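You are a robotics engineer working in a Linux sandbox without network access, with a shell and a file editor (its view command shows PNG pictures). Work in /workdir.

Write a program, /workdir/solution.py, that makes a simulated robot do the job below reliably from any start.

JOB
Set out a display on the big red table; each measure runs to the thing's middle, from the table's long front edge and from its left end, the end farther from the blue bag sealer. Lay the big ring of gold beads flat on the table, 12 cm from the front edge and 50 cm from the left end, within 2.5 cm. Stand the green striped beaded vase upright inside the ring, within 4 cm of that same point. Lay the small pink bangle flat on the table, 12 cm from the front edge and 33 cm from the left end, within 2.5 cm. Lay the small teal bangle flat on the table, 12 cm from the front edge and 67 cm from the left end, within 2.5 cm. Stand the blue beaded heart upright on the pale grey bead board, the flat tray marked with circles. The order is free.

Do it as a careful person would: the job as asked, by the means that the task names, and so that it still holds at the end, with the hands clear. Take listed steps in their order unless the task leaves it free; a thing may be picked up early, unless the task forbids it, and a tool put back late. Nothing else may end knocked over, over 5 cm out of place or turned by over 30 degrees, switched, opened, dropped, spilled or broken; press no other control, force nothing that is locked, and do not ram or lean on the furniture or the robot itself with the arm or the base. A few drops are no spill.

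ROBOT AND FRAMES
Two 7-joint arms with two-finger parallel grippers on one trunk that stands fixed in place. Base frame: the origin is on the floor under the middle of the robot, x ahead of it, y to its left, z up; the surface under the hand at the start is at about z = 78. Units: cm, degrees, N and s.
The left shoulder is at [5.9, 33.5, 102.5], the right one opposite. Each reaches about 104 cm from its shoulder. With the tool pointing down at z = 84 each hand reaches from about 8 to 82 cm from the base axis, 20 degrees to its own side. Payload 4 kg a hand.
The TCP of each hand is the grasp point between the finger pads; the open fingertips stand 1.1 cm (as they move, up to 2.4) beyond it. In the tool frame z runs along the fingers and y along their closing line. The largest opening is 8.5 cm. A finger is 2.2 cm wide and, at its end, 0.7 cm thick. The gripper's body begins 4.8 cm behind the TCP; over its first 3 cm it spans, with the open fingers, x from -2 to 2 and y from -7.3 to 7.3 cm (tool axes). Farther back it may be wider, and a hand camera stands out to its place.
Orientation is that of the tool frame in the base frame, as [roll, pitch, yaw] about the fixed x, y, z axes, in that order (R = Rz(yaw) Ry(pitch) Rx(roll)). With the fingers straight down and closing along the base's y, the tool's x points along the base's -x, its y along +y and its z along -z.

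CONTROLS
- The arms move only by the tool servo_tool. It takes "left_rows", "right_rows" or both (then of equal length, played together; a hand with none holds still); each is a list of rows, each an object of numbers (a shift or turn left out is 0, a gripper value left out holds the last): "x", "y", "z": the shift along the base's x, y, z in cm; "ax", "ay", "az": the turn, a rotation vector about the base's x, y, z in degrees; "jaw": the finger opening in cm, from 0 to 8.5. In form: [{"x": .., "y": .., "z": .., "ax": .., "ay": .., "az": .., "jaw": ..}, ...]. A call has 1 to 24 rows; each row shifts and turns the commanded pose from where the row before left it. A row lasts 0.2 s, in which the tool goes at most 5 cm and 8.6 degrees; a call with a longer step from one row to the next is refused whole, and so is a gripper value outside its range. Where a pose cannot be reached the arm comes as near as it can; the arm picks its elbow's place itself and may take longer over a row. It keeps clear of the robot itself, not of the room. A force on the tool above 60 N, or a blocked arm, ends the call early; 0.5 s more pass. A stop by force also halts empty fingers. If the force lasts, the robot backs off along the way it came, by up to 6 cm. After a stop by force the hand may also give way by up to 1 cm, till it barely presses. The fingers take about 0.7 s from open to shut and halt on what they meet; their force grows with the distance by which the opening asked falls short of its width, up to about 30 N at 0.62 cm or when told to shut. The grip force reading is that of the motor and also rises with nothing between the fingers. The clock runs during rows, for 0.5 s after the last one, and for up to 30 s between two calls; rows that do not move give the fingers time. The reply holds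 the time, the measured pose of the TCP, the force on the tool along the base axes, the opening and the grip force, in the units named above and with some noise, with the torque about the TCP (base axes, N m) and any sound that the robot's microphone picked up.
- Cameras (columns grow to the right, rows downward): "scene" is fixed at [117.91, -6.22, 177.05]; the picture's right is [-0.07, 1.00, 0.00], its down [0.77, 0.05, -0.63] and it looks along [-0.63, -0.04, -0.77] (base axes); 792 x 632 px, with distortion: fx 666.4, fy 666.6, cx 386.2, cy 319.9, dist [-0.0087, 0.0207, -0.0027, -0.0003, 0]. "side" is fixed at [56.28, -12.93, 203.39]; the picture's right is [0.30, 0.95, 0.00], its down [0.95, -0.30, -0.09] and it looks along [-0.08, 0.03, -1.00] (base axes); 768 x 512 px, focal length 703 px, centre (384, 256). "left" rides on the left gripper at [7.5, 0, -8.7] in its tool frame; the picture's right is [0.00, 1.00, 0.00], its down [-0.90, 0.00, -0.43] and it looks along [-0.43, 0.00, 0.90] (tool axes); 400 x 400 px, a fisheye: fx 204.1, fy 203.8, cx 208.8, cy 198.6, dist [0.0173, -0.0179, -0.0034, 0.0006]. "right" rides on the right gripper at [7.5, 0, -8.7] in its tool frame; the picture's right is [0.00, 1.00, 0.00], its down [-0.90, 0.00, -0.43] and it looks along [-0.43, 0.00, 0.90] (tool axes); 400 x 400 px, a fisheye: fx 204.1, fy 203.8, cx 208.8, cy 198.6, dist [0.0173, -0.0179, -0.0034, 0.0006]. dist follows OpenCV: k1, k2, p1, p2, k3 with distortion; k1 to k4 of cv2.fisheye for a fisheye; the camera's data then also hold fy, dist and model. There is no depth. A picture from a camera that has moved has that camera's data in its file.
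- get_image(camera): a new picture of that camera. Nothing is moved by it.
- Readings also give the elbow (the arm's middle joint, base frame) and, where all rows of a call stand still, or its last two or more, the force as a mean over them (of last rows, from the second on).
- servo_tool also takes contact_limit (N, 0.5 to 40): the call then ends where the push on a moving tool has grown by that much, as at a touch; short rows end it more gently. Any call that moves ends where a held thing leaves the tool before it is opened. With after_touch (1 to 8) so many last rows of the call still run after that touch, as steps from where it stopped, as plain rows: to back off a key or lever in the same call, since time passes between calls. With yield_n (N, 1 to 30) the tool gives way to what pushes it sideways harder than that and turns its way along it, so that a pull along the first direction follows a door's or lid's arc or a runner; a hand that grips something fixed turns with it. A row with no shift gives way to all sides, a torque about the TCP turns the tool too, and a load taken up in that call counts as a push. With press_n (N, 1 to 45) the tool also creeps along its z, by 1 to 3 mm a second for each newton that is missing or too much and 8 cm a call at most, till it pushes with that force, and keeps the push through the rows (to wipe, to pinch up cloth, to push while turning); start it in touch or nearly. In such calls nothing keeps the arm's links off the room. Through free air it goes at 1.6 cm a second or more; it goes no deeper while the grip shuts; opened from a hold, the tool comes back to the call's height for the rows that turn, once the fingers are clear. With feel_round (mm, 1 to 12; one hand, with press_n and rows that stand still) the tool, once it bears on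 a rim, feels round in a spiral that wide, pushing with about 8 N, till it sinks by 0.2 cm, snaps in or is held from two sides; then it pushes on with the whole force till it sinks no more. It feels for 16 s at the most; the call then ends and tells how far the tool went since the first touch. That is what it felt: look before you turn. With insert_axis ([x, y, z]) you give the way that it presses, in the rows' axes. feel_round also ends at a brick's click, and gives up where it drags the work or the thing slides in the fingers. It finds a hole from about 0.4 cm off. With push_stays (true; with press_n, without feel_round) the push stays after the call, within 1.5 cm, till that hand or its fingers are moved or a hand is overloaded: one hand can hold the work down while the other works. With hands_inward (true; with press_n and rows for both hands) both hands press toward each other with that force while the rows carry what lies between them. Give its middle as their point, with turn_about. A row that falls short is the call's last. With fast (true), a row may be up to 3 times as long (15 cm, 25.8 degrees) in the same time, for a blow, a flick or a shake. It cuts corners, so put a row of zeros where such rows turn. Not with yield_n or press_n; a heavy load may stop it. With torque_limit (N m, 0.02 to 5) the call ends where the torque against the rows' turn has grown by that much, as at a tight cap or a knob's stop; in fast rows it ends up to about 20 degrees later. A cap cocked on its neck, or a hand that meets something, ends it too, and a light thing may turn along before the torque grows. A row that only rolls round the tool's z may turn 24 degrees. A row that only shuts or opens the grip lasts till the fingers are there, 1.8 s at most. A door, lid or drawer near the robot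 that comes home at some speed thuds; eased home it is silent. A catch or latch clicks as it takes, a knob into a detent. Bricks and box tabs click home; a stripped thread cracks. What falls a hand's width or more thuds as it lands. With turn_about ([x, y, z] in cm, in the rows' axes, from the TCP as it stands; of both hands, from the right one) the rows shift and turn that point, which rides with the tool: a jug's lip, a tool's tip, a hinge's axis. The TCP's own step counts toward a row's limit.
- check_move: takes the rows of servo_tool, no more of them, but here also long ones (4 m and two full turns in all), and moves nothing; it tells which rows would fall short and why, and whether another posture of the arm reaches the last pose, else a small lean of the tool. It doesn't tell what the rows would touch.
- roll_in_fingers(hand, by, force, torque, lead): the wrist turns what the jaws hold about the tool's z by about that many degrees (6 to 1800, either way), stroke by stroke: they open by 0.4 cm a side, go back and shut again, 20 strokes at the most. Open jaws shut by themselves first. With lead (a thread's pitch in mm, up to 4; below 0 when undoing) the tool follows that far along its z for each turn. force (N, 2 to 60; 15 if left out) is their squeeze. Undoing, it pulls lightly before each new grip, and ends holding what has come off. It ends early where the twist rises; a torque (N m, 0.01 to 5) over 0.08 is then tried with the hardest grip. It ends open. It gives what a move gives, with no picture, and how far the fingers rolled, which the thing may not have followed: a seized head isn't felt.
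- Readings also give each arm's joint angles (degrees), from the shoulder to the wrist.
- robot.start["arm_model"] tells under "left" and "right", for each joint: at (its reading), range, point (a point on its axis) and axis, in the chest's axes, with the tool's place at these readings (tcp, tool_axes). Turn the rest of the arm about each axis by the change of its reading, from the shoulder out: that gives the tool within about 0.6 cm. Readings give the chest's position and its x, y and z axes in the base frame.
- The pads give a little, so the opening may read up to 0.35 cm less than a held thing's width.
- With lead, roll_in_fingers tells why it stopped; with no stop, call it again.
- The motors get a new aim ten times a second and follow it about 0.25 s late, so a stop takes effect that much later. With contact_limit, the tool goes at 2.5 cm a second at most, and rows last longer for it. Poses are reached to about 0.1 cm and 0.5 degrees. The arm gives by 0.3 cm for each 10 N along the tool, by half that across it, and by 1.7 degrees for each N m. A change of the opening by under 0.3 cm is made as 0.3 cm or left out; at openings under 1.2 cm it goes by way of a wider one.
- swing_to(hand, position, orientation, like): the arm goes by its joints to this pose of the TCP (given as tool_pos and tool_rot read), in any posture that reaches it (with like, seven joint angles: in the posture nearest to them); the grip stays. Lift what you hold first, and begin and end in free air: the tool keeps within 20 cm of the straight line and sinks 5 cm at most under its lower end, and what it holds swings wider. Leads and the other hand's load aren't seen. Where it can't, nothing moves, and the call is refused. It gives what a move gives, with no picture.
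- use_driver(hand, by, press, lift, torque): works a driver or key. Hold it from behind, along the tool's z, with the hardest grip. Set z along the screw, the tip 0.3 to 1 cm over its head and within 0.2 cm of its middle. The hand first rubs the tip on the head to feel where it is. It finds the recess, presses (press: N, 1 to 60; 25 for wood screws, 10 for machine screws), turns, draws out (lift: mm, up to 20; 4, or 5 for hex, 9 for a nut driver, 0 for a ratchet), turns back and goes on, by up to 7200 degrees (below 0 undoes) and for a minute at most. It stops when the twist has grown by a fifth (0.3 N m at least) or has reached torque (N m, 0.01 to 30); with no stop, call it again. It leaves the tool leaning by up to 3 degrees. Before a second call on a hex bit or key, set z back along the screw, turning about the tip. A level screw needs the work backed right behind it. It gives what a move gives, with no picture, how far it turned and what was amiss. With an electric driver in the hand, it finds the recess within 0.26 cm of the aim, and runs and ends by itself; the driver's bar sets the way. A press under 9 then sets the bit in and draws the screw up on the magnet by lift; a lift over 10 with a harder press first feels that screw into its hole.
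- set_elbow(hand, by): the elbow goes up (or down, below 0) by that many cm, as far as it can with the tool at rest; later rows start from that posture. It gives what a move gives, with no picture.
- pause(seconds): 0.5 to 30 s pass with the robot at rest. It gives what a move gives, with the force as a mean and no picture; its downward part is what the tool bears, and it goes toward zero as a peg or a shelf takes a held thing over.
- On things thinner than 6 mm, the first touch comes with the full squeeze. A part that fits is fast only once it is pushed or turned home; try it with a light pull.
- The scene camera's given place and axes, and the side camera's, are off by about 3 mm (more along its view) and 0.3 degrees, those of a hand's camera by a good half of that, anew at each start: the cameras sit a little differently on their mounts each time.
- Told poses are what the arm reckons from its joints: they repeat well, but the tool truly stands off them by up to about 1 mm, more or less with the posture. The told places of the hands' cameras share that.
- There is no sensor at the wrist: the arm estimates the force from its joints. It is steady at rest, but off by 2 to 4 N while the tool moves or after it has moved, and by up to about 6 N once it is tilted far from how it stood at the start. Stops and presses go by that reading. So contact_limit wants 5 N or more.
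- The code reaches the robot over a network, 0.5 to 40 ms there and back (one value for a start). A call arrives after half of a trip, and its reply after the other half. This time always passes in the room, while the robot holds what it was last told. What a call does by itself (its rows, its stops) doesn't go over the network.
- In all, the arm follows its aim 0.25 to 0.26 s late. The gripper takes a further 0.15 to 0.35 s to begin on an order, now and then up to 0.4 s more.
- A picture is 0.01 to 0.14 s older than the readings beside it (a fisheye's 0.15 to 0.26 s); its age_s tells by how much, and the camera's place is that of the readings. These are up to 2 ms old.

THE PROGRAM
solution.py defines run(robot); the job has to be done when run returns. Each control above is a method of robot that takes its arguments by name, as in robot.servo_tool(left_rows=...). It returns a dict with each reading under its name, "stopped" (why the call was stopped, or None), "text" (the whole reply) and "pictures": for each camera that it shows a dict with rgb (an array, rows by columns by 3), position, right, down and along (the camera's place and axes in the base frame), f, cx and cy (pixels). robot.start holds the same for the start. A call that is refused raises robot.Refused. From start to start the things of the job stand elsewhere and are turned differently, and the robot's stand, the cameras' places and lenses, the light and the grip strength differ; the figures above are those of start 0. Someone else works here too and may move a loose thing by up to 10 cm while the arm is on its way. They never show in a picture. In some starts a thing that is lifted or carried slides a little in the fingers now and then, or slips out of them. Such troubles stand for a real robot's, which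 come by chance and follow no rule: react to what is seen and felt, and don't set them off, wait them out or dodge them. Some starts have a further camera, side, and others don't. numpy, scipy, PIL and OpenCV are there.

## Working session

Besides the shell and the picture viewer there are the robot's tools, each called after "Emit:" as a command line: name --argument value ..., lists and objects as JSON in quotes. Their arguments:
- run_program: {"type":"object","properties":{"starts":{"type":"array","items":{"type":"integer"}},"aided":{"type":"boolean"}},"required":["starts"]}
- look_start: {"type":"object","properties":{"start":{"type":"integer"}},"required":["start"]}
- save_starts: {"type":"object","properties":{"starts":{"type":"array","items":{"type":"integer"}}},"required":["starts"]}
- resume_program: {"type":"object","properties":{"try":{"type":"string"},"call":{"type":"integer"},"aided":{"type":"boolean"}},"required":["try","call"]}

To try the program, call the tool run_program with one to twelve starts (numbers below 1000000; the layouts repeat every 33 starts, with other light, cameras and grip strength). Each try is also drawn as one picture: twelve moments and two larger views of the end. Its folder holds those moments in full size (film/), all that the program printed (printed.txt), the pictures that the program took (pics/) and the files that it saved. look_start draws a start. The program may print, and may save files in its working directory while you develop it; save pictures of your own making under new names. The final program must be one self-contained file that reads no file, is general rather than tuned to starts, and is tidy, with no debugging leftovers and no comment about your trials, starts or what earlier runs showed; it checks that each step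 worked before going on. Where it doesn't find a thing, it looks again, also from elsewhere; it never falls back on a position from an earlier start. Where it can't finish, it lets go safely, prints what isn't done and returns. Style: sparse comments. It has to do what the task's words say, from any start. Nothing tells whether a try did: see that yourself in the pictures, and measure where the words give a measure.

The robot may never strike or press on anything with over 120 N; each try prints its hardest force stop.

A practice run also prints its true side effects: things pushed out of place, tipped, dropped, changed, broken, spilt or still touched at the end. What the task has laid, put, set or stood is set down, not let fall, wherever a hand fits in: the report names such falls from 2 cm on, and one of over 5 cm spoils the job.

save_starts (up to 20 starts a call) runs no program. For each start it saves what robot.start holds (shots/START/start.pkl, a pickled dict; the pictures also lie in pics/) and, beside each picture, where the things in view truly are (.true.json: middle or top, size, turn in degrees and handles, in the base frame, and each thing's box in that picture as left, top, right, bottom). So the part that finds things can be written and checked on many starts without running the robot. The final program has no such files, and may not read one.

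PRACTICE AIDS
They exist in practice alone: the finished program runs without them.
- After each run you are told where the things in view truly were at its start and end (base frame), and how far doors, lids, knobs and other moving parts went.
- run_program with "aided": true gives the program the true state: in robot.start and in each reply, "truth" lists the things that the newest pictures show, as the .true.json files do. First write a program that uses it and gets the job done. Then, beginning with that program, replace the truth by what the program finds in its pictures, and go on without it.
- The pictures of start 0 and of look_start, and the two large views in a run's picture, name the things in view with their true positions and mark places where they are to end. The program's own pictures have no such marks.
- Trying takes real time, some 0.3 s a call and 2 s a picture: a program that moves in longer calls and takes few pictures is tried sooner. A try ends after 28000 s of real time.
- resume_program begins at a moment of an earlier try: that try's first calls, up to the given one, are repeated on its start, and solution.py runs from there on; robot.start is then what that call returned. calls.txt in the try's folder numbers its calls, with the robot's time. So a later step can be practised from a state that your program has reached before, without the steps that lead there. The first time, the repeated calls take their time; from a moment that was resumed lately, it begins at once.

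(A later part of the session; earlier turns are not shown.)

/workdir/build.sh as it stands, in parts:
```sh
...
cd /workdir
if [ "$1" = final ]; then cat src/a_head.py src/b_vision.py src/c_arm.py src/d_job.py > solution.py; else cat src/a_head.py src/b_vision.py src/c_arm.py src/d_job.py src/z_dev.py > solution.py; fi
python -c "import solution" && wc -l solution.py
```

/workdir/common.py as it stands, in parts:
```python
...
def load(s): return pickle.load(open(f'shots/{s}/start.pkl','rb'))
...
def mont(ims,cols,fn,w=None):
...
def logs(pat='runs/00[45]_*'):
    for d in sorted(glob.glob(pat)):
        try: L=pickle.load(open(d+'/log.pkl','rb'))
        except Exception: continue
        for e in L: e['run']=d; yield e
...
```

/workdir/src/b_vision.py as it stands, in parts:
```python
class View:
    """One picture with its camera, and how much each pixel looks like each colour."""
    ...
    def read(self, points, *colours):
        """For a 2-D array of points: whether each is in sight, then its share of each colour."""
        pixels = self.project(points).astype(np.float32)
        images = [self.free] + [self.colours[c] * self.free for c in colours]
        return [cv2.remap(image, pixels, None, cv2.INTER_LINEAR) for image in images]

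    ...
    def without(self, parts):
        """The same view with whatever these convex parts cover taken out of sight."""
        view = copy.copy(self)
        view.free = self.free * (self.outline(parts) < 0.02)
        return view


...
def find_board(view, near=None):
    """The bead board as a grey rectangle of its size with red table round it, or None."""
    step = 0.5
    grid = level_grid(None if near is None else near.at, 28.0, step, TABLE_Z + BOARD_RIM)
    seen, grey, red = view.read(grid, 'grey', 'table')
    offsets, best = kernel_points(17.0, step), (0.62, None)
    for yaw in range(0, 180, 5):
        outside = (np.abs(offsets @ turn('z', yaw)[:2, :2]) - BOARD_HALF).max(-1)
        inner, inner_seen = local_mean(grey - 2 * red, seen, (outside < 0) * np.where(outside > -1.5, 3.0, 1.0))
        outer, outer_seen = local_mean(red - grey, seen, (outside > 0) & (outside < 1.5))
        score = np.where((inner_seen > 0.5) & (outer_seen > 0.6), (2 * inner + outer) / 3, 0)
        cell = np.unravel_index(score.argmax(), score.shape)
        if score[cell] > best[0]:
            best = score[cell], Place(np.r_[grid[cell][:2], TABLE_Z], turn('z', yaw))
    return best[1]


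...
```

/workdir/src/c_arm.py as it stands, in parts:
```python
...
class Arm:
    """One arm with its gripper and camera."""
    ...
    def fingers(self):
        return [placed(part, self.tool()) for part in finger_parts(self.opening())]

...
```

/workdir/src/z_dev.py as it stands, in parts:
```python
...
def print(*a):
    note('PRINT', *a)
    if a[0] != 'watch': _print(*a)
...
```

```bash
cd /workdir && head -330 runs/007_start1/out.txt | cut -c1-190
```

```text
1 servo l t=2 [  44.23   12.39  118.98 -180.      0.  ] o 8.53 F [-0.6, -0.4, 0.1] q [9, 21, -34, 58, 12, 104, 142] survey 
2 swing l t=10 [ 46.01  30.   118.99  -0.12  10.2 ] o 8.53 F [-0.1, 0.3, 0.5] q [3, 5, -2, 76, 1, 89, -5] survey 
3 servo r t=12 [ 43.08 -16.2  118.98 179.9   -0.1 ] o 8.53 F [0.9, -0.5, -0.7] q [4, 16, -31, 64, 8, 102, 148] survey 
4 swing r t=20 [ 46.01 -29.96 118.99   0.08   9.7 ] o 8.53 F [1.3, -0.8, -0.8] q [2, 5, -3, 75, 1, 90, -5] survey 
5 pic 0 left survey
6 pic 1 right survey
     find vase None
     find vase (array([ 53.4 , -65.27,  78.  ]), '0', 'up')
     find heart (array([60.84, 35.74, 78.  ]), '-10', 'up')
     find board (array([81.5, -5. , 78. ]), '90', 'up')
     find ring (array([ 57.51, -18.96,  78.  ]), '0', 'up')
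     find pink None
     find pink None
     find teal None
     find teal (array([81.96, -9.9 , 78.5 ]), '0', 'up')
8 servo r t=24 [ 58.53 -14.4  120.01  19.94  28.1 ] o 8.53 F [1.1, -1.9, 0.9] q [11, 14, -11, 69, 3, 69, -2] survey>search>follow 
9 pic 2 right survey>search
     find pink (array([81.43,  0.18, 78.5 ]), '0', 'up')
10 pic 3 scene survey
11 pic 4 side survey
13 servo r t=27 [ 51.03 -20.81 100.47  15.82   5.3 ] o 8.53 F [3.6, 0.6, 0.4] q [9, 20, -9, 90, 3, 65, -2] inspect>follow 
14 pic 5 right inspect
     find ring (array([ 57.28, -18.62,  78.  ]), '0', 'up')
   PLAN ring ('right', array([ 58.95, -24.38,  80.59,  16.16,   0.  ])) 0.0s
16 servo r t=30 [ 58.99 -24.33  87.55  16.3   -0.1 ] o 8.53 F [1.3, -0.3, 0.8] q [5, 40, -8, 81, 7, 59, 2] take>follow 
17 servo r t=31 [ 58.98 -24.33  87.56  16.3   -0.1 ] o 4.15 F [1.3, -0.3, 0.7] q [5, 40, -8, 81, 7, 59, 2] take 
18 pic 6 right take>aim
     find ring (array([ 57.2 , -18.59,  78.  ]), '0', 'up')
19 servo r t=32 [ 58.86 -24.36  87.66  16.3    0.  ] o 4.15 F [2.4, -0.7, -1.1] q [4, 40, -9, 82, 6, 59, 2] take 
20 servo r t=35 [ 58.82 -24.33  84.08  15.8   -0.1 ] o 4.15 F [0.7, -1.0, 1.9] q [5, 43, -8, 84, 7, 54, 1] take 
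21 pic 7 right take>aim
     find ring (array([ 57.18, -18.55,  78.  ]), '0', 'up')
22 servo r t=36 [ 58.82 -24.34  84.1   16.3    0.3 ] o 4.15 F [1.2, -0.8, 0.7] q [4, 42, -8, 84, 7, 53, 2] take 
23 servo r t=39 [ 58.9  -24.33  80.56  16.3   -0.1 ] o 4.15 F [0.3, -1.6, 2.2] q [4, 46, -8, 85, 7, 49, 2] take 
24 pic 8 right take>aim
     find ring (array([ 57.17, -18.52,  78.  ]), '0', 'up')
25 servo r t=40 [ 58.91 -24.33  80.58  16.3   -0.1 ] o 1.95 F [0.1, -1.7, 2.5] q [4, 46, -8, 85, 7, 50, 2] take 
26 servo r t=43 [ 58.88 -24.36  83.57  16.3   -0.4 ] o 1.95 F [0.3, -1.5, -2.3] q [5, 43, -8, 84, 7, 54, 2] take 
28 servo r t=48 [59.75  1.06 83.58 25.7   0.  ] o 1.95 F [-0.3, -3.1, -0.5] q [29, 56, -8, 57, 7, 68, -11] put>follow 
30 servo r t=49 [59.75  1.05 83.56 26.2  -0.  ] o 1.95 F [-0.4, -3.0, -0.5] q [29, 56, -9, 57, 8, 68, -10] put>follow 
31 servo r t=51 [59.68  1.06 80.83 25.8   0.  ] o 1.95 F [0.4, -2.5, 3.9] q [28, 57, -8, 59, 7, 64, -10] put 
32 servo r t=53 [59.7   1.06 80.68 25.8  -0.2 ] o 4.25 F [-0.5, -1.6, 0.2] q [29, 58, -8, 58, 8, 65, -11] put>release 
33 servo r t=55 [59.64  1.09 87.67 25.8  -0.2 ] o 4.25 F [1.1, -1.9, 0.8] q [29, 53, -8, 54, 7, 74, -10] put>release 
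35 servo r t=59 [ 46.01 -30.11 119.02  -0.01  10.1 ] o 4.25 F [2.3, -0.4, -0.4] q [4, 5, 0, 76, 0, 89, -4] inspect>follow 
37 servo l t=62 [ 51.04   9.7  100.47 -27.89   4.8 ] o 8.53 F [-0.5, 0.9, 1.1] q [19, 26, -13, 81, 6, 68, -4] inspect>follow 
38 pic 9 left inspect
     find ring (array([57.41,  6.43, 78.  ]), '0', 'up')
40 servo l t=66 [ 46.03  30.   119.07   0.17   9.9 ] o 8.53 F [-0.5, 1.9, 0.4] q [3, 5, -2, 75, 1, 90, -5] survey>follow 
41 servo r t=67 [ 46.01 -30.1  119.01  -0.03  10.  ] o 8.53 F [2.5, -0.8, -0.3] q [4, 5, 0, 76, 0, 89, -4] survey 
42 pic 10 left survey
43 pic 11 right survey
     find vase (array([ 53.37, -65.21,  78.  ]), '0', 'up')
     find heart (array([60.85, 35.75, 78.  ]), '-10', 'up')
     find board (array([81.5, -5. , 78. ]), '90', 'up')
     find ring (array([57.34,  6.38, 78.  ]), '0', 'up')
     find pink None
     find pink None
     find teal (array([82.  , -9.91, 78.5 ]), '0', 'up')
44 pic 12 scene survey
45 pic 13 side survey
47 servo l t=72 [ 68.81   5.68  96.81 -23.91  28.2 ] o 8.53 F [1.0, 0.4, 1.6] q [18, 37, -10, 76, 10, 39, -6] inspect>follow 
48 pic 14 left inspect
     find pink (array([81.62,  0.06, 78.5 ]), '0', 'up')
   PLAN pink ('right', array([79.72,  2.93, 81.32, 23.9 , 32.  ])) 0.1s
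50 servo l t=76 [ 45.97  30.06 119.02  -0.    10.1 ] o 8.53 F [-0.3, 0.6, 0.5] q [3, 5, -2, 76, 1, 89, -5] take>follow 
52 servo r t=81 [79.7   3.06 88.31 23.94 31.9 ] o 8.53 F [1.7, -3.4, 1.2] q [24, 59, -7, 50, 11, 40, -8] take>follow 
53 servo r t=83 [79.69  3.06 88.32 23.99 31.9 ] o 3.41 F [1.6, -3.5, 1.2] q [24, 59, -7, 50, 11, 40, -8] take 
54 pic 15 right take>aim
     find pink (array([81.33,  0.02, 78.5 ]), '0', 'up')
55 servo r t=84 [79.44  2.91 88.31 23.95 32.4 ] o 3.41 F [2.9, -2.4, 0.5] q [24, 58, -7, 52, 11, 38, -9] take 
56 servo r t=87 [79.5   2.78 84.78 23.91 31.8 ] o 3.41 F [0.0, -1.1, 1.7] q [24, 60, -6, 53, 11, 36, -9] take 
57 pic 16 right take>aim
     find pink (array([81.32, -0.01, 78.5 ]), '0', 'up')
58 servo r t=88 [79.34  2.95 84.86 23.91 31.8 ] o 3.41 F [1.4, -1.6, 1.2] q [24, 60, -6, 53, 11, 36, -9] take 
59 servo r t=91 [79.41  2.88 81.27 23.94 32.  ] o 3.41 F [0.0, -1.1, 3.3] q [24, 63, -5, 54, 11, 31, -10] take 
60 pic 17 right take>aim
     find pink (array([81.33, -0.02, 78.5 ]), '0', 'up')
61 servo r t=93 [79.41  2.88 81.28 23.94 32.1 ] o 1.21 F [-0.1, -1.1, 3.4] q [24, 63, -5, 54, 11, 31, -10] take 
62 servo r t=95 [79.4   2.84 84.3  23.94 32.  ] o 1.21 F [2.9, -1.6, 0.8] q [24, 61, -6, 54, 11, 34, -9] take 
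64 servo r t=98 [66.83 14.11 84.1  35.65 32.1 ] o 1.21 F [2.6, -1.7, -0.1] q [35, 54, -6, 68, 13, 26, -12] put>follow 
65 servo r t=102 [54.15 25.26 83.75 48.15 32.2 ] o 1.21 F [2.3, -3.9, 0.3] q [48, 53, -6, 72, 15, 23, -14] put>follow 
67 servo r t=103 [54.09 25.39 83.79 48.25 32.2 ] o 1.21 F [1.8, -3.3, 0.2] q [48, 53, -6, 72, 15, 23, -14] put>follow 
68 servo r t=106 [54.16 25.32 80.85 48.25 32.2 ] o 1.21 F [2.3, -2.8, 3.8] q [48, 55, -5, 73, 15, 20, -14] put 
69 servo r t=107 [54.16 25.32 80.85 48.25 32.2 ] o 3.41 F [2.3, -2.9, 3.8] q [48, 55, -5, 73, 15, 20, -14] put>release 
70 servo r t=109 [54.23 25.32 87.8  48.2  31.9 ] o 3.41 F [1.7, -2.0, -0.2] q [47, 50, -9, 70, 16, 29, -14] put>release 
72 servo r t=113 [ 50.09  -2.3  103.46  23.96  21.1 ] o 3.41 F [0.9, -1.8, 1.0] q [35, 18, -4, 91, 8, 51, -18] inspect>follow 
73 servo r t=116 [ 45.96 -30.04 118.98   0.22   9.9 ] o 3.41 F [1.7, -1.7, -2.0] q [12, 5, 9, 76, 0, 89, -3] inspect>follow 
75 servo l t=119 [ 50.49  24.76 100.5  -10.99   4.7 ] o 8.53 F [-0.1, 0.8, 2.2] q [6, 19, -6, 92, 2, 65, -1] inspect>follow 
76 pic 18 left inspect
     find pink (array([57.35, 23.69, 78.  ]), '0', 'up')
78 servo l t=121 [ 46.01  29.99 118.97  -0.28   9.9 ] o 8.53 F [0.4, 0.4, 0.2] q [3, 5, -2, 75, 1, 90, -5] survey>follow 
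79 servo r t=123 [ 45.96 -30.05 118.98   0.22   9.9 ] o 8.53 F [1.1, -2.9, -1.7] q [12, 5, 9, 76, 0, 89, -3] survey 
80 pic 19 left survey
81 pic 20 right survey
     find vase (array([ 53.37, -65.22,  78.  ]), '0', 'up')
     find heart (array([60.86, 35.74, 78.  ]), '-10', 'up')
     find board (array([81.5, -5. , 78. ]), '90', 'up')
     find ring (array([57.37,  6.37, 78.  ]), '0', 'up')
     find pink None
     find pink (array([57.31, 23.88, 78.  ]), '0', 'up')
     find teal (array([81.98, -9.9 , 78.5 ]), '0', 'up')
82 pic 21 scene survey
83 pic 22 side survey
85 servo r t=128 [ 72.44 -12.89  99.54  17.15  15.1 ] o 8.53 F [0.0, -1.8, 0.9] q [18, 46, 2, 49, -2, 70, 2] inspect>follow 
86 pic 23 right inspect
     find teal (array([81.88, -9.94, 78.5 ]), '0', 'up')
   PLAN teal ('right', array([79.95, -7.13, 81.34, 29.23, 24.  ])) 0.1s
88 servo r t=131 [79.92 -7.1  88.29 29.06 24.  ] o 8.53 F [-0.4, -3.9, 0.6] q [16, 58, -3, 47, -3, 51, 13] take>follow 
89 servo r t=132 [79.92 -7.1  88.3  29.06 24.  ] o 3.44 F [-0.5, -3.9, 0.7] q [16, 58, -3, 47, -3, 51, 13] take 
90 pic 24 right take>aim
     find teal (array([ 81.81, -10.01,  78.5 ]), '0', 'up')
91 servo r t=134 [79.87 -7.17 88.41 29.06 24.  ] o 3.44 F [0.1, -2.6, -0.5] q [16, 58, -3, 48, -3, 51, 13] take 
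92 servo r t=136 [79.9  -7.21 84.77 29.56 24.  ] o 3.44 F [1.3, -1.5, 3.0] q [16, 60, -3, 50, -3, 47, 14] take 
93 pic 25 right take>aim
     find teal (array([ 81.83, -10.03,  78.5 ]), '0', 'up')
94 servo r t=138 [79.9  -7.2  84.91 29.06 24.  ] o 3.44 F [2.0, -1.7, 1.4] q [16, 60, -3, 50, -3, 47, 14] take 
95 servo r t=140 [79.92 -7.16 81.28 29.06 24.  ] o 3.44 F [1.0, -1.4, 2.0] q [16, 62, -3, 52, -3, 43, 14] take 
96 pic 26 right take>aim
     find teal (array([ 81.8 , -10.05,  78.5 ]), '0', 'up')
97 servo r t=142 [79.93 -7.16 81.31 29.06 24.  ] o 1.21 F [1.0, -1.7, 2.2] q [16, 62, -3, 52, -3, 43, 14] take 
98 servo r t=144 [79.9  -7.18 84.33 29.06 24.  ] o 1.21 F [2.4, -1.3, -0.5] q [16, 60, -3, 50, -3, 46, 14] take 
100 servo r t=149 [55.35 -7.54 83.81 24.42 24.  ] o 1.21 F [3.2, -1.9, 0.8] q [30, 34, 3, 108, -3, 13, 0] put>follow 
102 servo r t=150 [55.37 -7.44 83.79 24.42 24.  ] o 1.21 F [2.5, -1.6, 0.9] q [30, 35, 3, 108, -3, 13, 0] put>follow 
103 servo r t=153 [55.37 -7.44 80.87 23.94 23.8 ] o 1.21 F [0.9, -1.9, 0.3] q [31, 38, 4, 109, -3, 9, -1] put 
104 servo r t=154 [55.36 -7.44 80.88 23.94 23.8 ] o 3.44 F [0.9, -2.0, 0.6] q [31, 38, 4, 109, -3, 9, -1] put>release 
105 servo r t=156 [55.36 -7.55 87.92 23.94 24.  ] o 3.44 F [2.7, -1.7, -0.8] q [31, 30, 5, 106, -3, 20, -1] put>release 
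107 servo r t=158 [ 50.82 -13.25 100.52  24.22   5.2 ] o 3.41 F [2.4, 0.5, 0.0] q [28, 23, 6, 86, -3, 66, 3] inspect>follow 
108 pic 27 right inspect
     find teal (array([ 57.26, -10.19,  78.  ]), '0', 'up')
110 servo r t=161 [ 46.   -30.01 118.97   0.2    9.8 ] o 3.41 F [0.5, -0.2, -0.7] q [18, 5, 15, 76, -1, 90, -3] survey>follow 
111 servo r t=163 [ 46.   -30.   118.98   0.2    9.8 ] o 8.53 F [0.5, -0.2, -0.7] q [18, 5, 15, 76, -1, 90, -3] survey 
112 pic 28 left survey
113 pic 29 right survey
     find vase (array([ 53.38, -65.12,  78.  ]), '0', 'up')
     find heart (array([60.88, 35.74, 78.  ]), '-10', 'up')
     find board (array([81.5, -5. , 78. ]), '90', 'up')
     find ring (array([57.38,  6.37, 78.  ]), '0', 'up')
     find pink None
     find pink (array([57.34, 23.88, 78.  ]), '0', 'up')
     find teal None
     find teal None
114 pic 30 scene survey
115 pic 31 side survey
117 servo r t=168 [68.6  -9.86 96.23 20.4  27.7 ] o 8.53 F [1.5, -2.8, 0.9] q [24, 35, 6, 81, -6, 37, 5] inspect>follow 
118 pic 32 right inspect
     find board (array([81., -5., 78.]), '90', 'up')
120 servo r t=172 [ 46.01 -30.03 119.1    0.38  10.4 ] o 8.53 F [1.2, -0.5, 0.8] q [18, 4, 16, 76, -1, 89, -3] inspect>follow 
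122 servo l t=174 [ 54.05  35.51 100.5    2.67   5.2 ] o 8.53 F [-0.6, 0.7, 1.4] q [-3, 22, 1, 87, -1, 66, 1] inspect>follow 
123 pic 33 left inspect
     find heart (array([60.77, 35.63, 78.  ]), '-11', 'up')
   PLAN heart ('left', array([ 60.25,  35.73,  85.73, -10.51,  36.  ])) 0.3s
125 servo l t=177 [ 60.35  35.73  92.77 -10.32  36.2 ] o 8.53 F [0.2, 1.2, 0.7] q [-26, 24, -22, 116, -14, 7, 32] take>follow 
126 servo l t=178 [ 60.35  35.73  92.76 -10.28  36.2 ] o 8.53 F [0.2, 1.2, 0.6] q [-26, 24, -22, 116, -14, 7, 32] take 
127 pic 34 left take>aim
     find heart (array([60.56, 35.61, 78.  ]), '-10', 'up')
128 servo l t=179 [ 60.01  35.74  92.71 -10.7   35.7 ] o 8.53 F [1.2, 0.4, 1.8] q [-27, 24, -23, 116, -14, 8, 33] take 
129 servo l t=182 [ 60.05  35.66  89.28 -10.18  36.1 ] o 8.53 F [-0.2, 0.6, 1.6] q [-28, 29, -24, 118, -14, 0, 33] take 
130 pic 35 left take>aim
     find heart (array([60.8 , 35.56, 78.  ]), '-11', 'up')
131 servo l t=183 [ 60.28  35.67  89.12 -10.65  35.8 ] o 8.53 F [-0.2, 0.1, 2.0] q [-26, 29, -23, 118, -13, 1, 34] take 
132 servo l t=186 [ 60.25  35.64  85.74 -10.68  36.1 ] o 8.53 F [0.2, 1.0, 1.0] q [-28, 34, -25, 120, -12, -6, 34] take 
133 pic 36 left take>aim
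     find heart (array([61.01, 35.51, 78.  ]), '-10', 'up')
134 servo l t=188 [ 60.27  35.66  85.78 -10.68  36.1 ] o 5.36 F [0.0, 1.1, 0.9] q [-28, 34, -25, 120, -12, -6, 34] take 
135 servo l t=190 [ 60.26  35.67  88.27 -10.68  36.1 ] o 5.36 F [0.6, 0.5, 0.3] q [-28, 31, -25, 118, -13, -1, 34] take 
137 servo l t=192 [ 60.25  35.67  88.81 -10.72  36.3 ] o 5.36 F [0.6, 1.6, -0.6] q [-28, 30, -24, 118, -13, -1, 33] put>follow 
138 servo l t=196 [ 66.71  13.7   88.8  -18.8   35.9 ] o 5.36 F [-0.6, 0.3, 0.4] q [19, 35, 3, 102, -19, 7, 20] put>follow 
139 servo l t=200 [ 80.32  -4.68  88.78 -27.16  36.4 ] o 5.36 F [-0.7, 1.3, 0.0] q [32, 58, 14, 54, -20, 34, 12] put>follow 
141 servo r t=205 [ 72.32 -22.08  96.87  62.54  45.  ] o 8.53 F [2.1, -0.7, 2.9] q [-18, 45, -18, 73, -38, 52, 90] put>watch>follow 
142 pic 37 right put>watch
     find board (array([81.5, -6. , 78. ]), '90', 'up')
143 pic 38 left put>watch
PRINT watch heart [-0.17 -0.05 -0.54] 1.5030389701965954 0.9423761830678891
145 servo r t=209 [ 45.94 -30.   119.01   0.08   9.9 ] o 8.53 F [0.3, -3.7, -0.2] q [9, 5, 5, 76, 0, 90, -4] put>watch>follow 
147 servo l t=210 [ 80.83  -5.66  88.8  -27.66  36.  ] o 5.36 F [0.2, 0.3, -0.2] q [32, 60, 14, 50, -19, 36, 11] put>follow 
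148 servo l t=213 [ 80.89  -5.7   86.29 -27.62  36.2 ] o 5.36 F [-1.4, 0.3, 1.1] q [32, 61, 13, 51, -20, 33, 11] put stopped in row 9 (left hand): the force on the tool changed by as much
149 servo l t=214 [ 80.89  -5.7   86.29 -27.62  36.1 ] o 6.08 F [-1.3, 0.5, 0.6] q [32, 61, 13, 51, -20, 33, 11] put>release 
150 servo l t=216 [ 80.89  -5.7   86.29 -27.62  36.1 ] o 8.49 F [-1.3, 0.6, 0.4] q [32, 61, 13, 51, -20, 33, 11] put>release 
151 servo l t=218 [ 80.92  -5.7   93.29 -27.62  36.1 ] o 8.49 F [0.3, 0.5, 0.1] q [32, 57, 14, 46, -18, 42, 9] put>release 
153 servo l t=223 [ 45.97  30.01 119.01  -0.16  10.1 ] o 8.49 F [-0.5, 1.7, 1.4] q [30, 5, 28, 76, -2, 89, -2] inspect>follow 
155 servo r t=227 [72.11 -9.45 99.53 19.83 14.9 ] o 8.53 F [-0.3, -1.5, 1.9] q [19, 47, -2, 46, 1, 72, 0] inspect>follow 
156 pic 39 right inspect
     find heart (array([81.14, -5.83, 78.5 ]), '-28', 'up')
158 servo r t=231 [ 45.98 -29.96 118.99   0.16  10.1 ] o 8.53 F [1.5, -1.5, -0.8] q [8, 5, 4, 76, 1, 89, -4] survey>follow 
159 pic 40 left survey
160 pic 41 right survey
     find vase (array([ 53.4 , -65.19,  78.  ]), '0', 'up')
     find heart (array([81.43, -5.63, 78.5 ]), '-28', 'up')
     find board (array([81.5, -5. , 78. ]), '90', 'up')
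     find ring (array([57.33,  6.36, 78.  ]), '0', 'up')
     find pink None
     find pink (array([57.28, 23.74, 78.  ]), '0', 'up')
     find teal None
     find teal None
161 pic 42 scene survey
162 pic 43 side survey
164 servo r t=236 [ 48.5  -61.98 118.48 -33.69   4.9 ] o 8.53 F [0.2, -1.7, 0.2] q [-24, 27, 22, 47, -11, 103, 7] inspect>follow 
165 pic 44 right inspect
     find vase (array([ 53.62, -64.35,  78.  ]), '0', 'up')
   PLAN vase ('right', array([ 53.62, -64.35, 103.7 ,  22.11,  90.  ])) 0.0s
167 servo r t=240 [ 44.03 -11.96 121.01  29.5    8.1 ] o 8.53 F [1.4, -1.2, 0.5] q [23, 12, -8, 63, 2, 97, -1] take>change_posture>follow 
168 swing r t=251 [ 43.98 -11.99 121.03  84.5   90.09] o 8.53 F [2.4, -2.2, 1.8] q [-18, 19, -2, 114, 97, -97, -46] take>change_posture 
170 servo r t=256 [ 41.51 -69.29 115.62  22.    90.  ] o 8.53 F [3.9, -4.3, 0.1] q [-78, 36, 6, 95, 98, -103, -47] take>follow 
171 pic 45 right take>aim
     find vase (array([ 53.32, -64.32,  78.  ]), '0', 'up')
172 servo r t=262 [ 41.59 -69.19 103.69  22.    90.  ] o 8.53 F [0.2, -3.7, 2.6] q [-78, 48, 6, 99, 100, -101, -31] take 
173 pic 46 right take>aim
     find vase (array([ 53.56, -64.37,  78.  ]), '0', 'up')
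174 servo r t=264 [ 41.6  -69.35 103.72  22.1   90.  ] o 8.53 F [0.2, -2.9, 1.7] q [-78, 49, 6, 99, 100, -101, -31] take 
175 servo r t=268 [ 47.7  -66.92 103.71  22.1   90.  ] o 8.53 F [1.4, -4.5, 0.9] q [-72, 48, 3, 101, 94, -95, -31] take 
176 pic 47 right take>aim
     find vase (array([ 53.6 , -64.32,  78.  ]), '0', 'up')
177 servo r t=270 [ 47.61 -66.9  103.73  22.1   90.  ] o 8.53 F [2.0, -4.6, 1.0] q [-72, 48, 3, 101, 94, -95, -31] take 
178 servo r t=274 [ 53.69 -64.48 103.72  22.1   90.  ] o 8.53 F [0.7, -3.5, 1.7] q [-66, 48, 0, 102, 88, -89, -31] take 
179 servo r t=276 [ 53.65 -64.44 103.74  22.4   90.  ] o 7.16 F [0.1, -3.1, 1.7] q [-66, 48, 0, 101, 89, -90, -31] take 
180 servo r t=278 [ 53.66 -64.52 107.2   22.5   90.  ] o 7.16 F [0.1, -3.4, -4.3] q [-66, 44, 0, 101, 89, -90, -36] take 
182 servo r t=280 [ 53.7  -64.48 110.22  22.5   90.  ] o 7.16 F [1.0, -3.0, -6.1] q [-66, 40, 0, 100, 89, -89, -40] put>follow 
183 servo r t=284 [ 54.56 -46.71 110.28  39.9   89.99] o 7.16 F [2.8, -6.9, -4.5] q [-57, 36, -5, 111, 94, -89, -34] put>follow 
184 servo r t=288 [ 55.55 -29.14 110.25  57.5   89.81] o 7.16 F [2.5, -4.7, -4.5] q [-44, 35, -13, 115, 94, -84, -31] put>follow 
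185 servo r t=291 [ 56.51 -11.31 110.21  75.1   90.  ] o 7.16 F [5.2, -5.2, -4.5] q [-25, 39, -20, 108, 92, -76, -35] put>follow 
186 servo r t=295 [ 57.4    6.43 110.2   93.2   90.  ] o 7.13 F [2.2, -5.6, -3.3] q [-5, 49, -24, 85, 98, -72, -48] put>follow 
187 servo r t=297 [ 57.39   6.46 107.28  92.2   90.  ] o 7.13 F [1.5, -3.3, -2.2] q [-5, 52, -24, 87, 97, -71, -44] put>follow 
189 servo l t=300 [ 38.34   5.7  102.55   2.17  44.9 ] o 8.49 F [-0.3, 0.2, 1.1] q [61, 8, -9, 121, 59, 53, -111] put>watch>follow 
190 pic 48 left put>watch
     find ring (array([57.31,  6.52, 78.  ]), '0', 'up')
191 pic 49 right put>watch
PRINT watch vase [-0.19 -0.11  0.87] -3.5101914428903846 0.7515993084490988
193 servo l t=304 [ 46.01  30.01 118.93   0.16  10.2 ] o 8.49 F [0.1, 1.4, 1.1] q [30, 5, 28, 77, -2, 89, -2] put>watch>follow 
195 servo r t=306 [ 57.32   6.51 107.19  93.3   90.  ] o 7.13 F [3.3, -2.5, -1.6] q [-4, 52, -24, 86, 98, -72, -44] put>follow 
196 servo r t=307 [ 57.36   6.5  107.31  92.8   90.  ] o 7.13 F [2.6, -2.5, -1.2] q [-4, 52, -24, 87, 97, -71, -44] put 
197 servo r t=309 [ 57.22   6.5  103.94  92.7   90.  ] o 7.13 F [0.7, -0.4, -0.8] q [-4, 55, -24, 87, 97, -71, -40] put stopped in row 9 (right hand): the force on the tool changed by as muc
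198 servo r t=311 [ 57.23   6.5  103.95  93.1   90.  ] o 7.87 F [0.8, -0.8, 1.8] q [-4, 56, -23, 87, 97, -71, -40] put>release 
199 servo r t=312 [ 57.23   6.5  103.95  93.1   90.  ] o 8.53 F [0.8, -0.8, 1.8] q [-4, 56, -23, 87, 97, -71, -40] put>release 
200 servo r t=315 [ 57.99  -6.49 103.95  93.1   90.  ] o 8.53 F [3.1, 0.0, 1.7] q [-16, 55, -19, 86, 106, -83, -42] put>release 
202 servo r t=318 [ 43.96 -32.03 121.03  57.    89.9 ] o 8.53 F [3.1, -2.2, 1.3] q [-56, 15, -8, 120, 103, -100, -44] inspect>change_posture>follow 
203 swing r t=329 [ 43.99 -31.98 120.98   2.2    8.  ] o 8.53 F [1.4, -0.6, 1.0] q [-1, 4, -2, 73, 0, 95, 1] inspect>change_posture 
205 servo r t=330 [ 45.96 -30.03 118.98   0.32  10.  ] o 8.53 F [2.4, -2.9, 1.3] q [1, 5, -4, 76, 1, 89, -5] inspect>follow 
207 servo l t=333 [ 50.46  10.04 117.33 -27.7   14.8 ] o 8.49 F [0.7, 0.8, 0.7] q [38, 15, 16, 68, -5, 83, 5] inspect>follow 
208 pic 50 left inspect
     find vase (array([57.85,  6.35, 78.  ]), '70', 'up')
210 servo l t=336 [ 46.04  30.02 119.01   0.08  10.2 ] o 8.49 F [-0.8, 0.4, 1.8] q [27, 5, 25, 76, -2, 89, -2] survey>follow 
211 pic 51 left survey
212 pic 52 right survey
     find vase (array([58.13,  5.88, 78.  ]), '70', 'up')
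     find heart (array([81.49, -5.63, 78.5 ]), '-28', 'up')
     find board (array([81.5, -5. , 78. ]), '90', 'up')
     find ring None
     find ring None
     find pink None
     find pink None
     find teal None
     find teal None
213 pic 53 scene survey
214 pic 54 side survey
216 servo l t=341 [ 45.09  12.96  96.3  -27.55  28.  ] o 8.49 F [-0.3, 0.3, 1.3] q [40, 8, 15, 124, -7, 21, 8] inspect>follow 
217 pic 55 left inspect
     find ring None
219 servo l t=344 [ 46.04  29.97 119.01  -0.36  10.2 ] o 8.49 F [-0.6, 0.3, 1.9] q [28, 5, 27, 76, -2, 89, -2] inspect>search>follow 
221 servo r t=346 [ 58.6  -14.37 120.01  19.85  28.  ] o 8.53 F [0.7, -2.5, 1.0] q [11, 14, -11, 68, 4, 69, -2] inspect>search>follow 
222 pic 56 right inspect>search
     find ring None
224 servo r t=349 [ 45.96 -29.99 118.99   0.16  10.2 ] o 8.53 F [1.2, -2.4, 1.3] q [2, 5, -4, 76, 2, 89, -5] inspect>search>follow 
226 servo l t=351 [ 58.52  14.35 120.   -19.75  27.7 ] o 8.49 F [-0.7, 0.8, 1.7] q [35, 14, 22, 69, -8, 70, 6] inspect>search>follow 
227 pic 57 left inspect>search
     find ring None
229 servo l t=354 [ 45.96  29.98 119.    -0.22  10.3 ] o 8.49 F [0.3, -0.7, 0.7] q [29, 4, 27, 77, -2, 89, -2] inspect>search>follow 
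231 servo r t=357 [ 46.53 -55.11 120.01 -28.1    9.9 ] o 8.53 F [0.0, 1.5, -1.7] q [-20, 14, 13, 63, -4, 94, 4] inspect>search>follow 
232 pic 58 right inspect>search
     find ring None
234 servo r t=360 [ 46.02 -29.97 118.98  -0.35   9.6 ] o 8.53 F [0.6, -4.2, -1.4] q [2, 6, -3, 75, 1, 90, -5] inspect>search>follow 
236 servo l t=363 [ 46.58  55.1  120.03  28.1    9.6 ] o 8.49 F [-0.6, 0.0, 1.8] q [1, 16, 45, 63, -14, 95, 12] inspect>search>follow 
237 pic 59 left inspect>search
     find ring None
239 servo l t=366 [ 45.91  30.05 119.04   0.1   10.4 ] o 8.49 F [-0.2, 1.2, -0.3] q [28, 4, 26, 77, -2, 89, -2] inspect>search>follow 
241 servo r t=369 [ 43.62  -7.1  120.01  35.05  10.4 ] o 8.53 F [-0.4, -0.8, 1.0] q [22, 14, -18, 64, 5, 93, -3] inspect>search>follow 
242 pic 60 right inspect>search
     find ring None
244 servo r t=372 [ 46.01 -30.02 118.98   0.43   9.8 ] o 8.53 F [1.8, 0.5, -0.3] q [2, 5, -3, 75, 1, 90, -4] inspect>search>follow 
246 servo l t=374 [ 43.61   7.08 119.91 -35.15   9.6 ] o 8.49 F [-0.3, 0.9, 0.3] q [45, 14, 16, 64, -5, 94, 4] inspect>search>follow 
247 pic 61 left inspect>search
     find ring None
249 servo l t=377 [ 46.    29.97 119.03  -0.05  10.1 ] o 8.49 F [0.8, -0.2, 0.8] q [29, 5, 27, 76, -1, 89, -2] inspect>search>follow 
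251 servo r t=380 [ 62.96 -43.58 119.99 -10.25  28.  ] o 8.53 F [-0.4, -2.7, 0.9] q [-8, 17, 4, 65, -2, 70, 2] inspect>search>follow 
252 pic 62 right inspect>search
     find ring None
254 servo r t=383 [ 45.98 -30.01 119.07   0.04  10.1 ] o 8.53 F [2.5, -2.0, 0.6] q [2, 5, -3, 76, 1, 89, -5] inspect>search>follow 
256 servo l t=385 [ 63.03  43.6  120.01   9.81  28.1 ] o 8.49 F [0.1, 0.5, 1.5] q [12, 18, 35, 66, -16, 72, 11] inspect>search>follow 
257 pic 63 left inspect>search
     find ring None
PRINT the ring is not to be seen
259 servo l t=388 [ 45.91  30.02 119.06   0.12   9.9 ] o 8.49 F [-0.5, 0.9, 2.1] q [29, 5, 27, 76, -2, 90, -2] survey>follow 
260 pic 64 left survey
261 pic 65 right survey
     find vase (array([57.95,  5.82, 78.  ]), '70', 'up')
     find heart (array([81.47, -5.63, 78.5 ]), '-28', 'up')
     find board (array([81.5, -5. , 78. ]), '90', 'up')
     find ring None
     find ring None
     find pink None
     find pink None
     find teal None
     find teal None
263 servo r t=392 [ 58.53 -14.31 119.97  19.65  27.9 ] o 8.53 F [1.5, -2.4, 0.2] q [12, 14, -10, 69, 4, 69, -2] survey>search>follow 
264 pic 66 right survey>search
     find ring None
266 servo r t=395 [ 46.   -29.99 119.     0.17  10.  ] o 8.53 F [2.0, 0.9, -0.1] q [2, 5, -3, 76, 1, 89, -5] survey>search>follow 
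268 servo l t=397 [ 58.53  14.3  119.97 -20.1   28.  ] o 8.49 F [-0.1, 0.9, 1.4] q [36, 14, 23, 70, -8, 70, 6] survey>search>follow 
269 pic 67 left survey>search
     find ring None
271 servo l t=400 [ 45.97  29.99 118.98   0.15  10.1 ] o 8.49 F [0.1, 0.1, 1.7] q [30, 5, 28, 76, -2, 89, -2] survey>search>follow 
273 servo r t=403 [ 46.5  -55.05 120.03 -28.06  10.1 ] o 8.53 F [1.9, -0.6, 0.4] q [-20, 14, 14, 63, -4, 93, 4] survey>search>follow 
274 pic 68 right survey>search
     find ring None
276 servo r t=406 [ 45.99 -30.06 118.99  -0.03  10.  ] o 8.53 F [1.0, -2.6, -0.8] q [3, 5, -2, 76, 1, 89, -5] survey>search>follow 
278 servo l t=409 [ 46.55  55.09 119.99  28.11   9.9 ] o 8.49 F [-0.7, 0.3, 1.5] q [1, 16, 46, 64, -14, 95, 12] survey>search>follow 
279 pic 69 left survey>search
     find ring None
281 servo l t=412 [ 45.97  30.03 119.01   0.14  10.1 ] o 8.49 F [-0.2, 0.5, 0.5] q [29, 5, 28, 76, -2, 89, -2] survey>search>follow 
283 servo r t=414 [ 43.58  -7.1  119.91  35.17   9.9 ] o 8.53 F [0.6, -2.7, 0.4] q [23, 14, -17, 63, 5, 93, -3] survey>search>follow 
284 pic 70 right survey>search
     find ring None
286 servo r t=417 [ 45.96 -29.98 119.08   0.04  10.1 ] o 8.53 F [-1.0, 0.7, 0.2] q [2, 5, -2, 76, 1, 89, -5] survey>search>follow 
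288 servo l t=420 [ 43.56   7.06 120.   -35.02   9.7 ] o 8.49 F [-0.5, 0.7, 0.9] q [46, 13, 17, 64, -5, 94, 4] survey>search>follow 
289 pic 71 left survey>search
     find ring None
291 servo l t=423 [ 46.01  30.06 119.05  -0.1   10.1 ] o 8.49 F [-0.8, 0.4, 1.4] q [29, 5, 28, 76, -2, 89, -2] survey>search>follow 
293 servo r t=426 [ 63.05 -43.61 119.95  -9.81  27.8 ] o 8.53 F [-0.5, -0.4, 1.3] q [-8, 17, 4, 64, -3, 71, 2] survey>search>follow 
294 pic 72 right survey>search
     find ring None
296 servo r t=428 [ 46.04 -30.   119.04  -0.2   10.2 ] o 8.53 F [1.1, -1.2, 0.0] q [3, 5, -2, 76, 1, 89, -5] survey>search>follow 
```

```bash
cd /workdir && cat > tv.py <<'E'
import time,sys
exec(''.join(open('src/'+f).read() for f in ('a_head.py','b_vision.py','c_arm.py','d_job.py')))
from common import *
np.set_printoptions(precision=2,suppress=True,linewidth=200)
def mkview(pic,st,cam):
    v=View(pic)
    return v.without(Arm(None,cam,st).fingers()) if cam in('left','right') else v
def ev(e): return mkview(e['pic'],e['st'],e['cam'])
def floor_of(T):
    b=[t for t in T if t['name']=='bead board' and 'top' in t]
    if not b: return lambda p:78.
    b=b[0]['top']; return lambda p:78.5 if abs(p[0]-b[0])<7.5 and abs(p[1]-b[1])<12 else 78.
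def rep(S):
    for k in S:
        v=S[k]; ok=np.array([x for x in v if x is not None])
        print(f'{k:34s} {len(ok)}/{len(v)}',*( ('mean',ok.mean(0),'maxabs',np.abs(ok).max(0)) if len(ok) else ()))
def L(run): return pickle.load(open(glob.glob(f'runs/{run}')[0]+'/log.pkl','rb'))
def show(run,idx,cols=4,w=400,fn='v/a.png'):
    l=L(run); ims=[]
    for i in idx:
        im=(255*(l[i]['pic']['rgb']/255.)**0.8).astype(np.uint8).copy(); cv2.putText(im,f"{i} {l[i]['cam']} {l[i]['tag']}",(5,390),0,0.5,(255,255,0),1); ims.append(im)
    mont(ims,cols,fn,w=w)
E
cat > t9.py <<'E'
from tv import *
l=L('007_start1'); ims=[]
for i in (51,52,55,48,37,28):
    v=ev(l[i]); ims+=[l[i]['pic']['rgb'],(np.dstack([v.colours['pink'],v.colours['teal'],v.colours['gold']])*v.free[...,None]*255).astype(np.uint8)]
mont(ims,4,'v/a.png')
E
python t9.py
```

```text
(no output)
```

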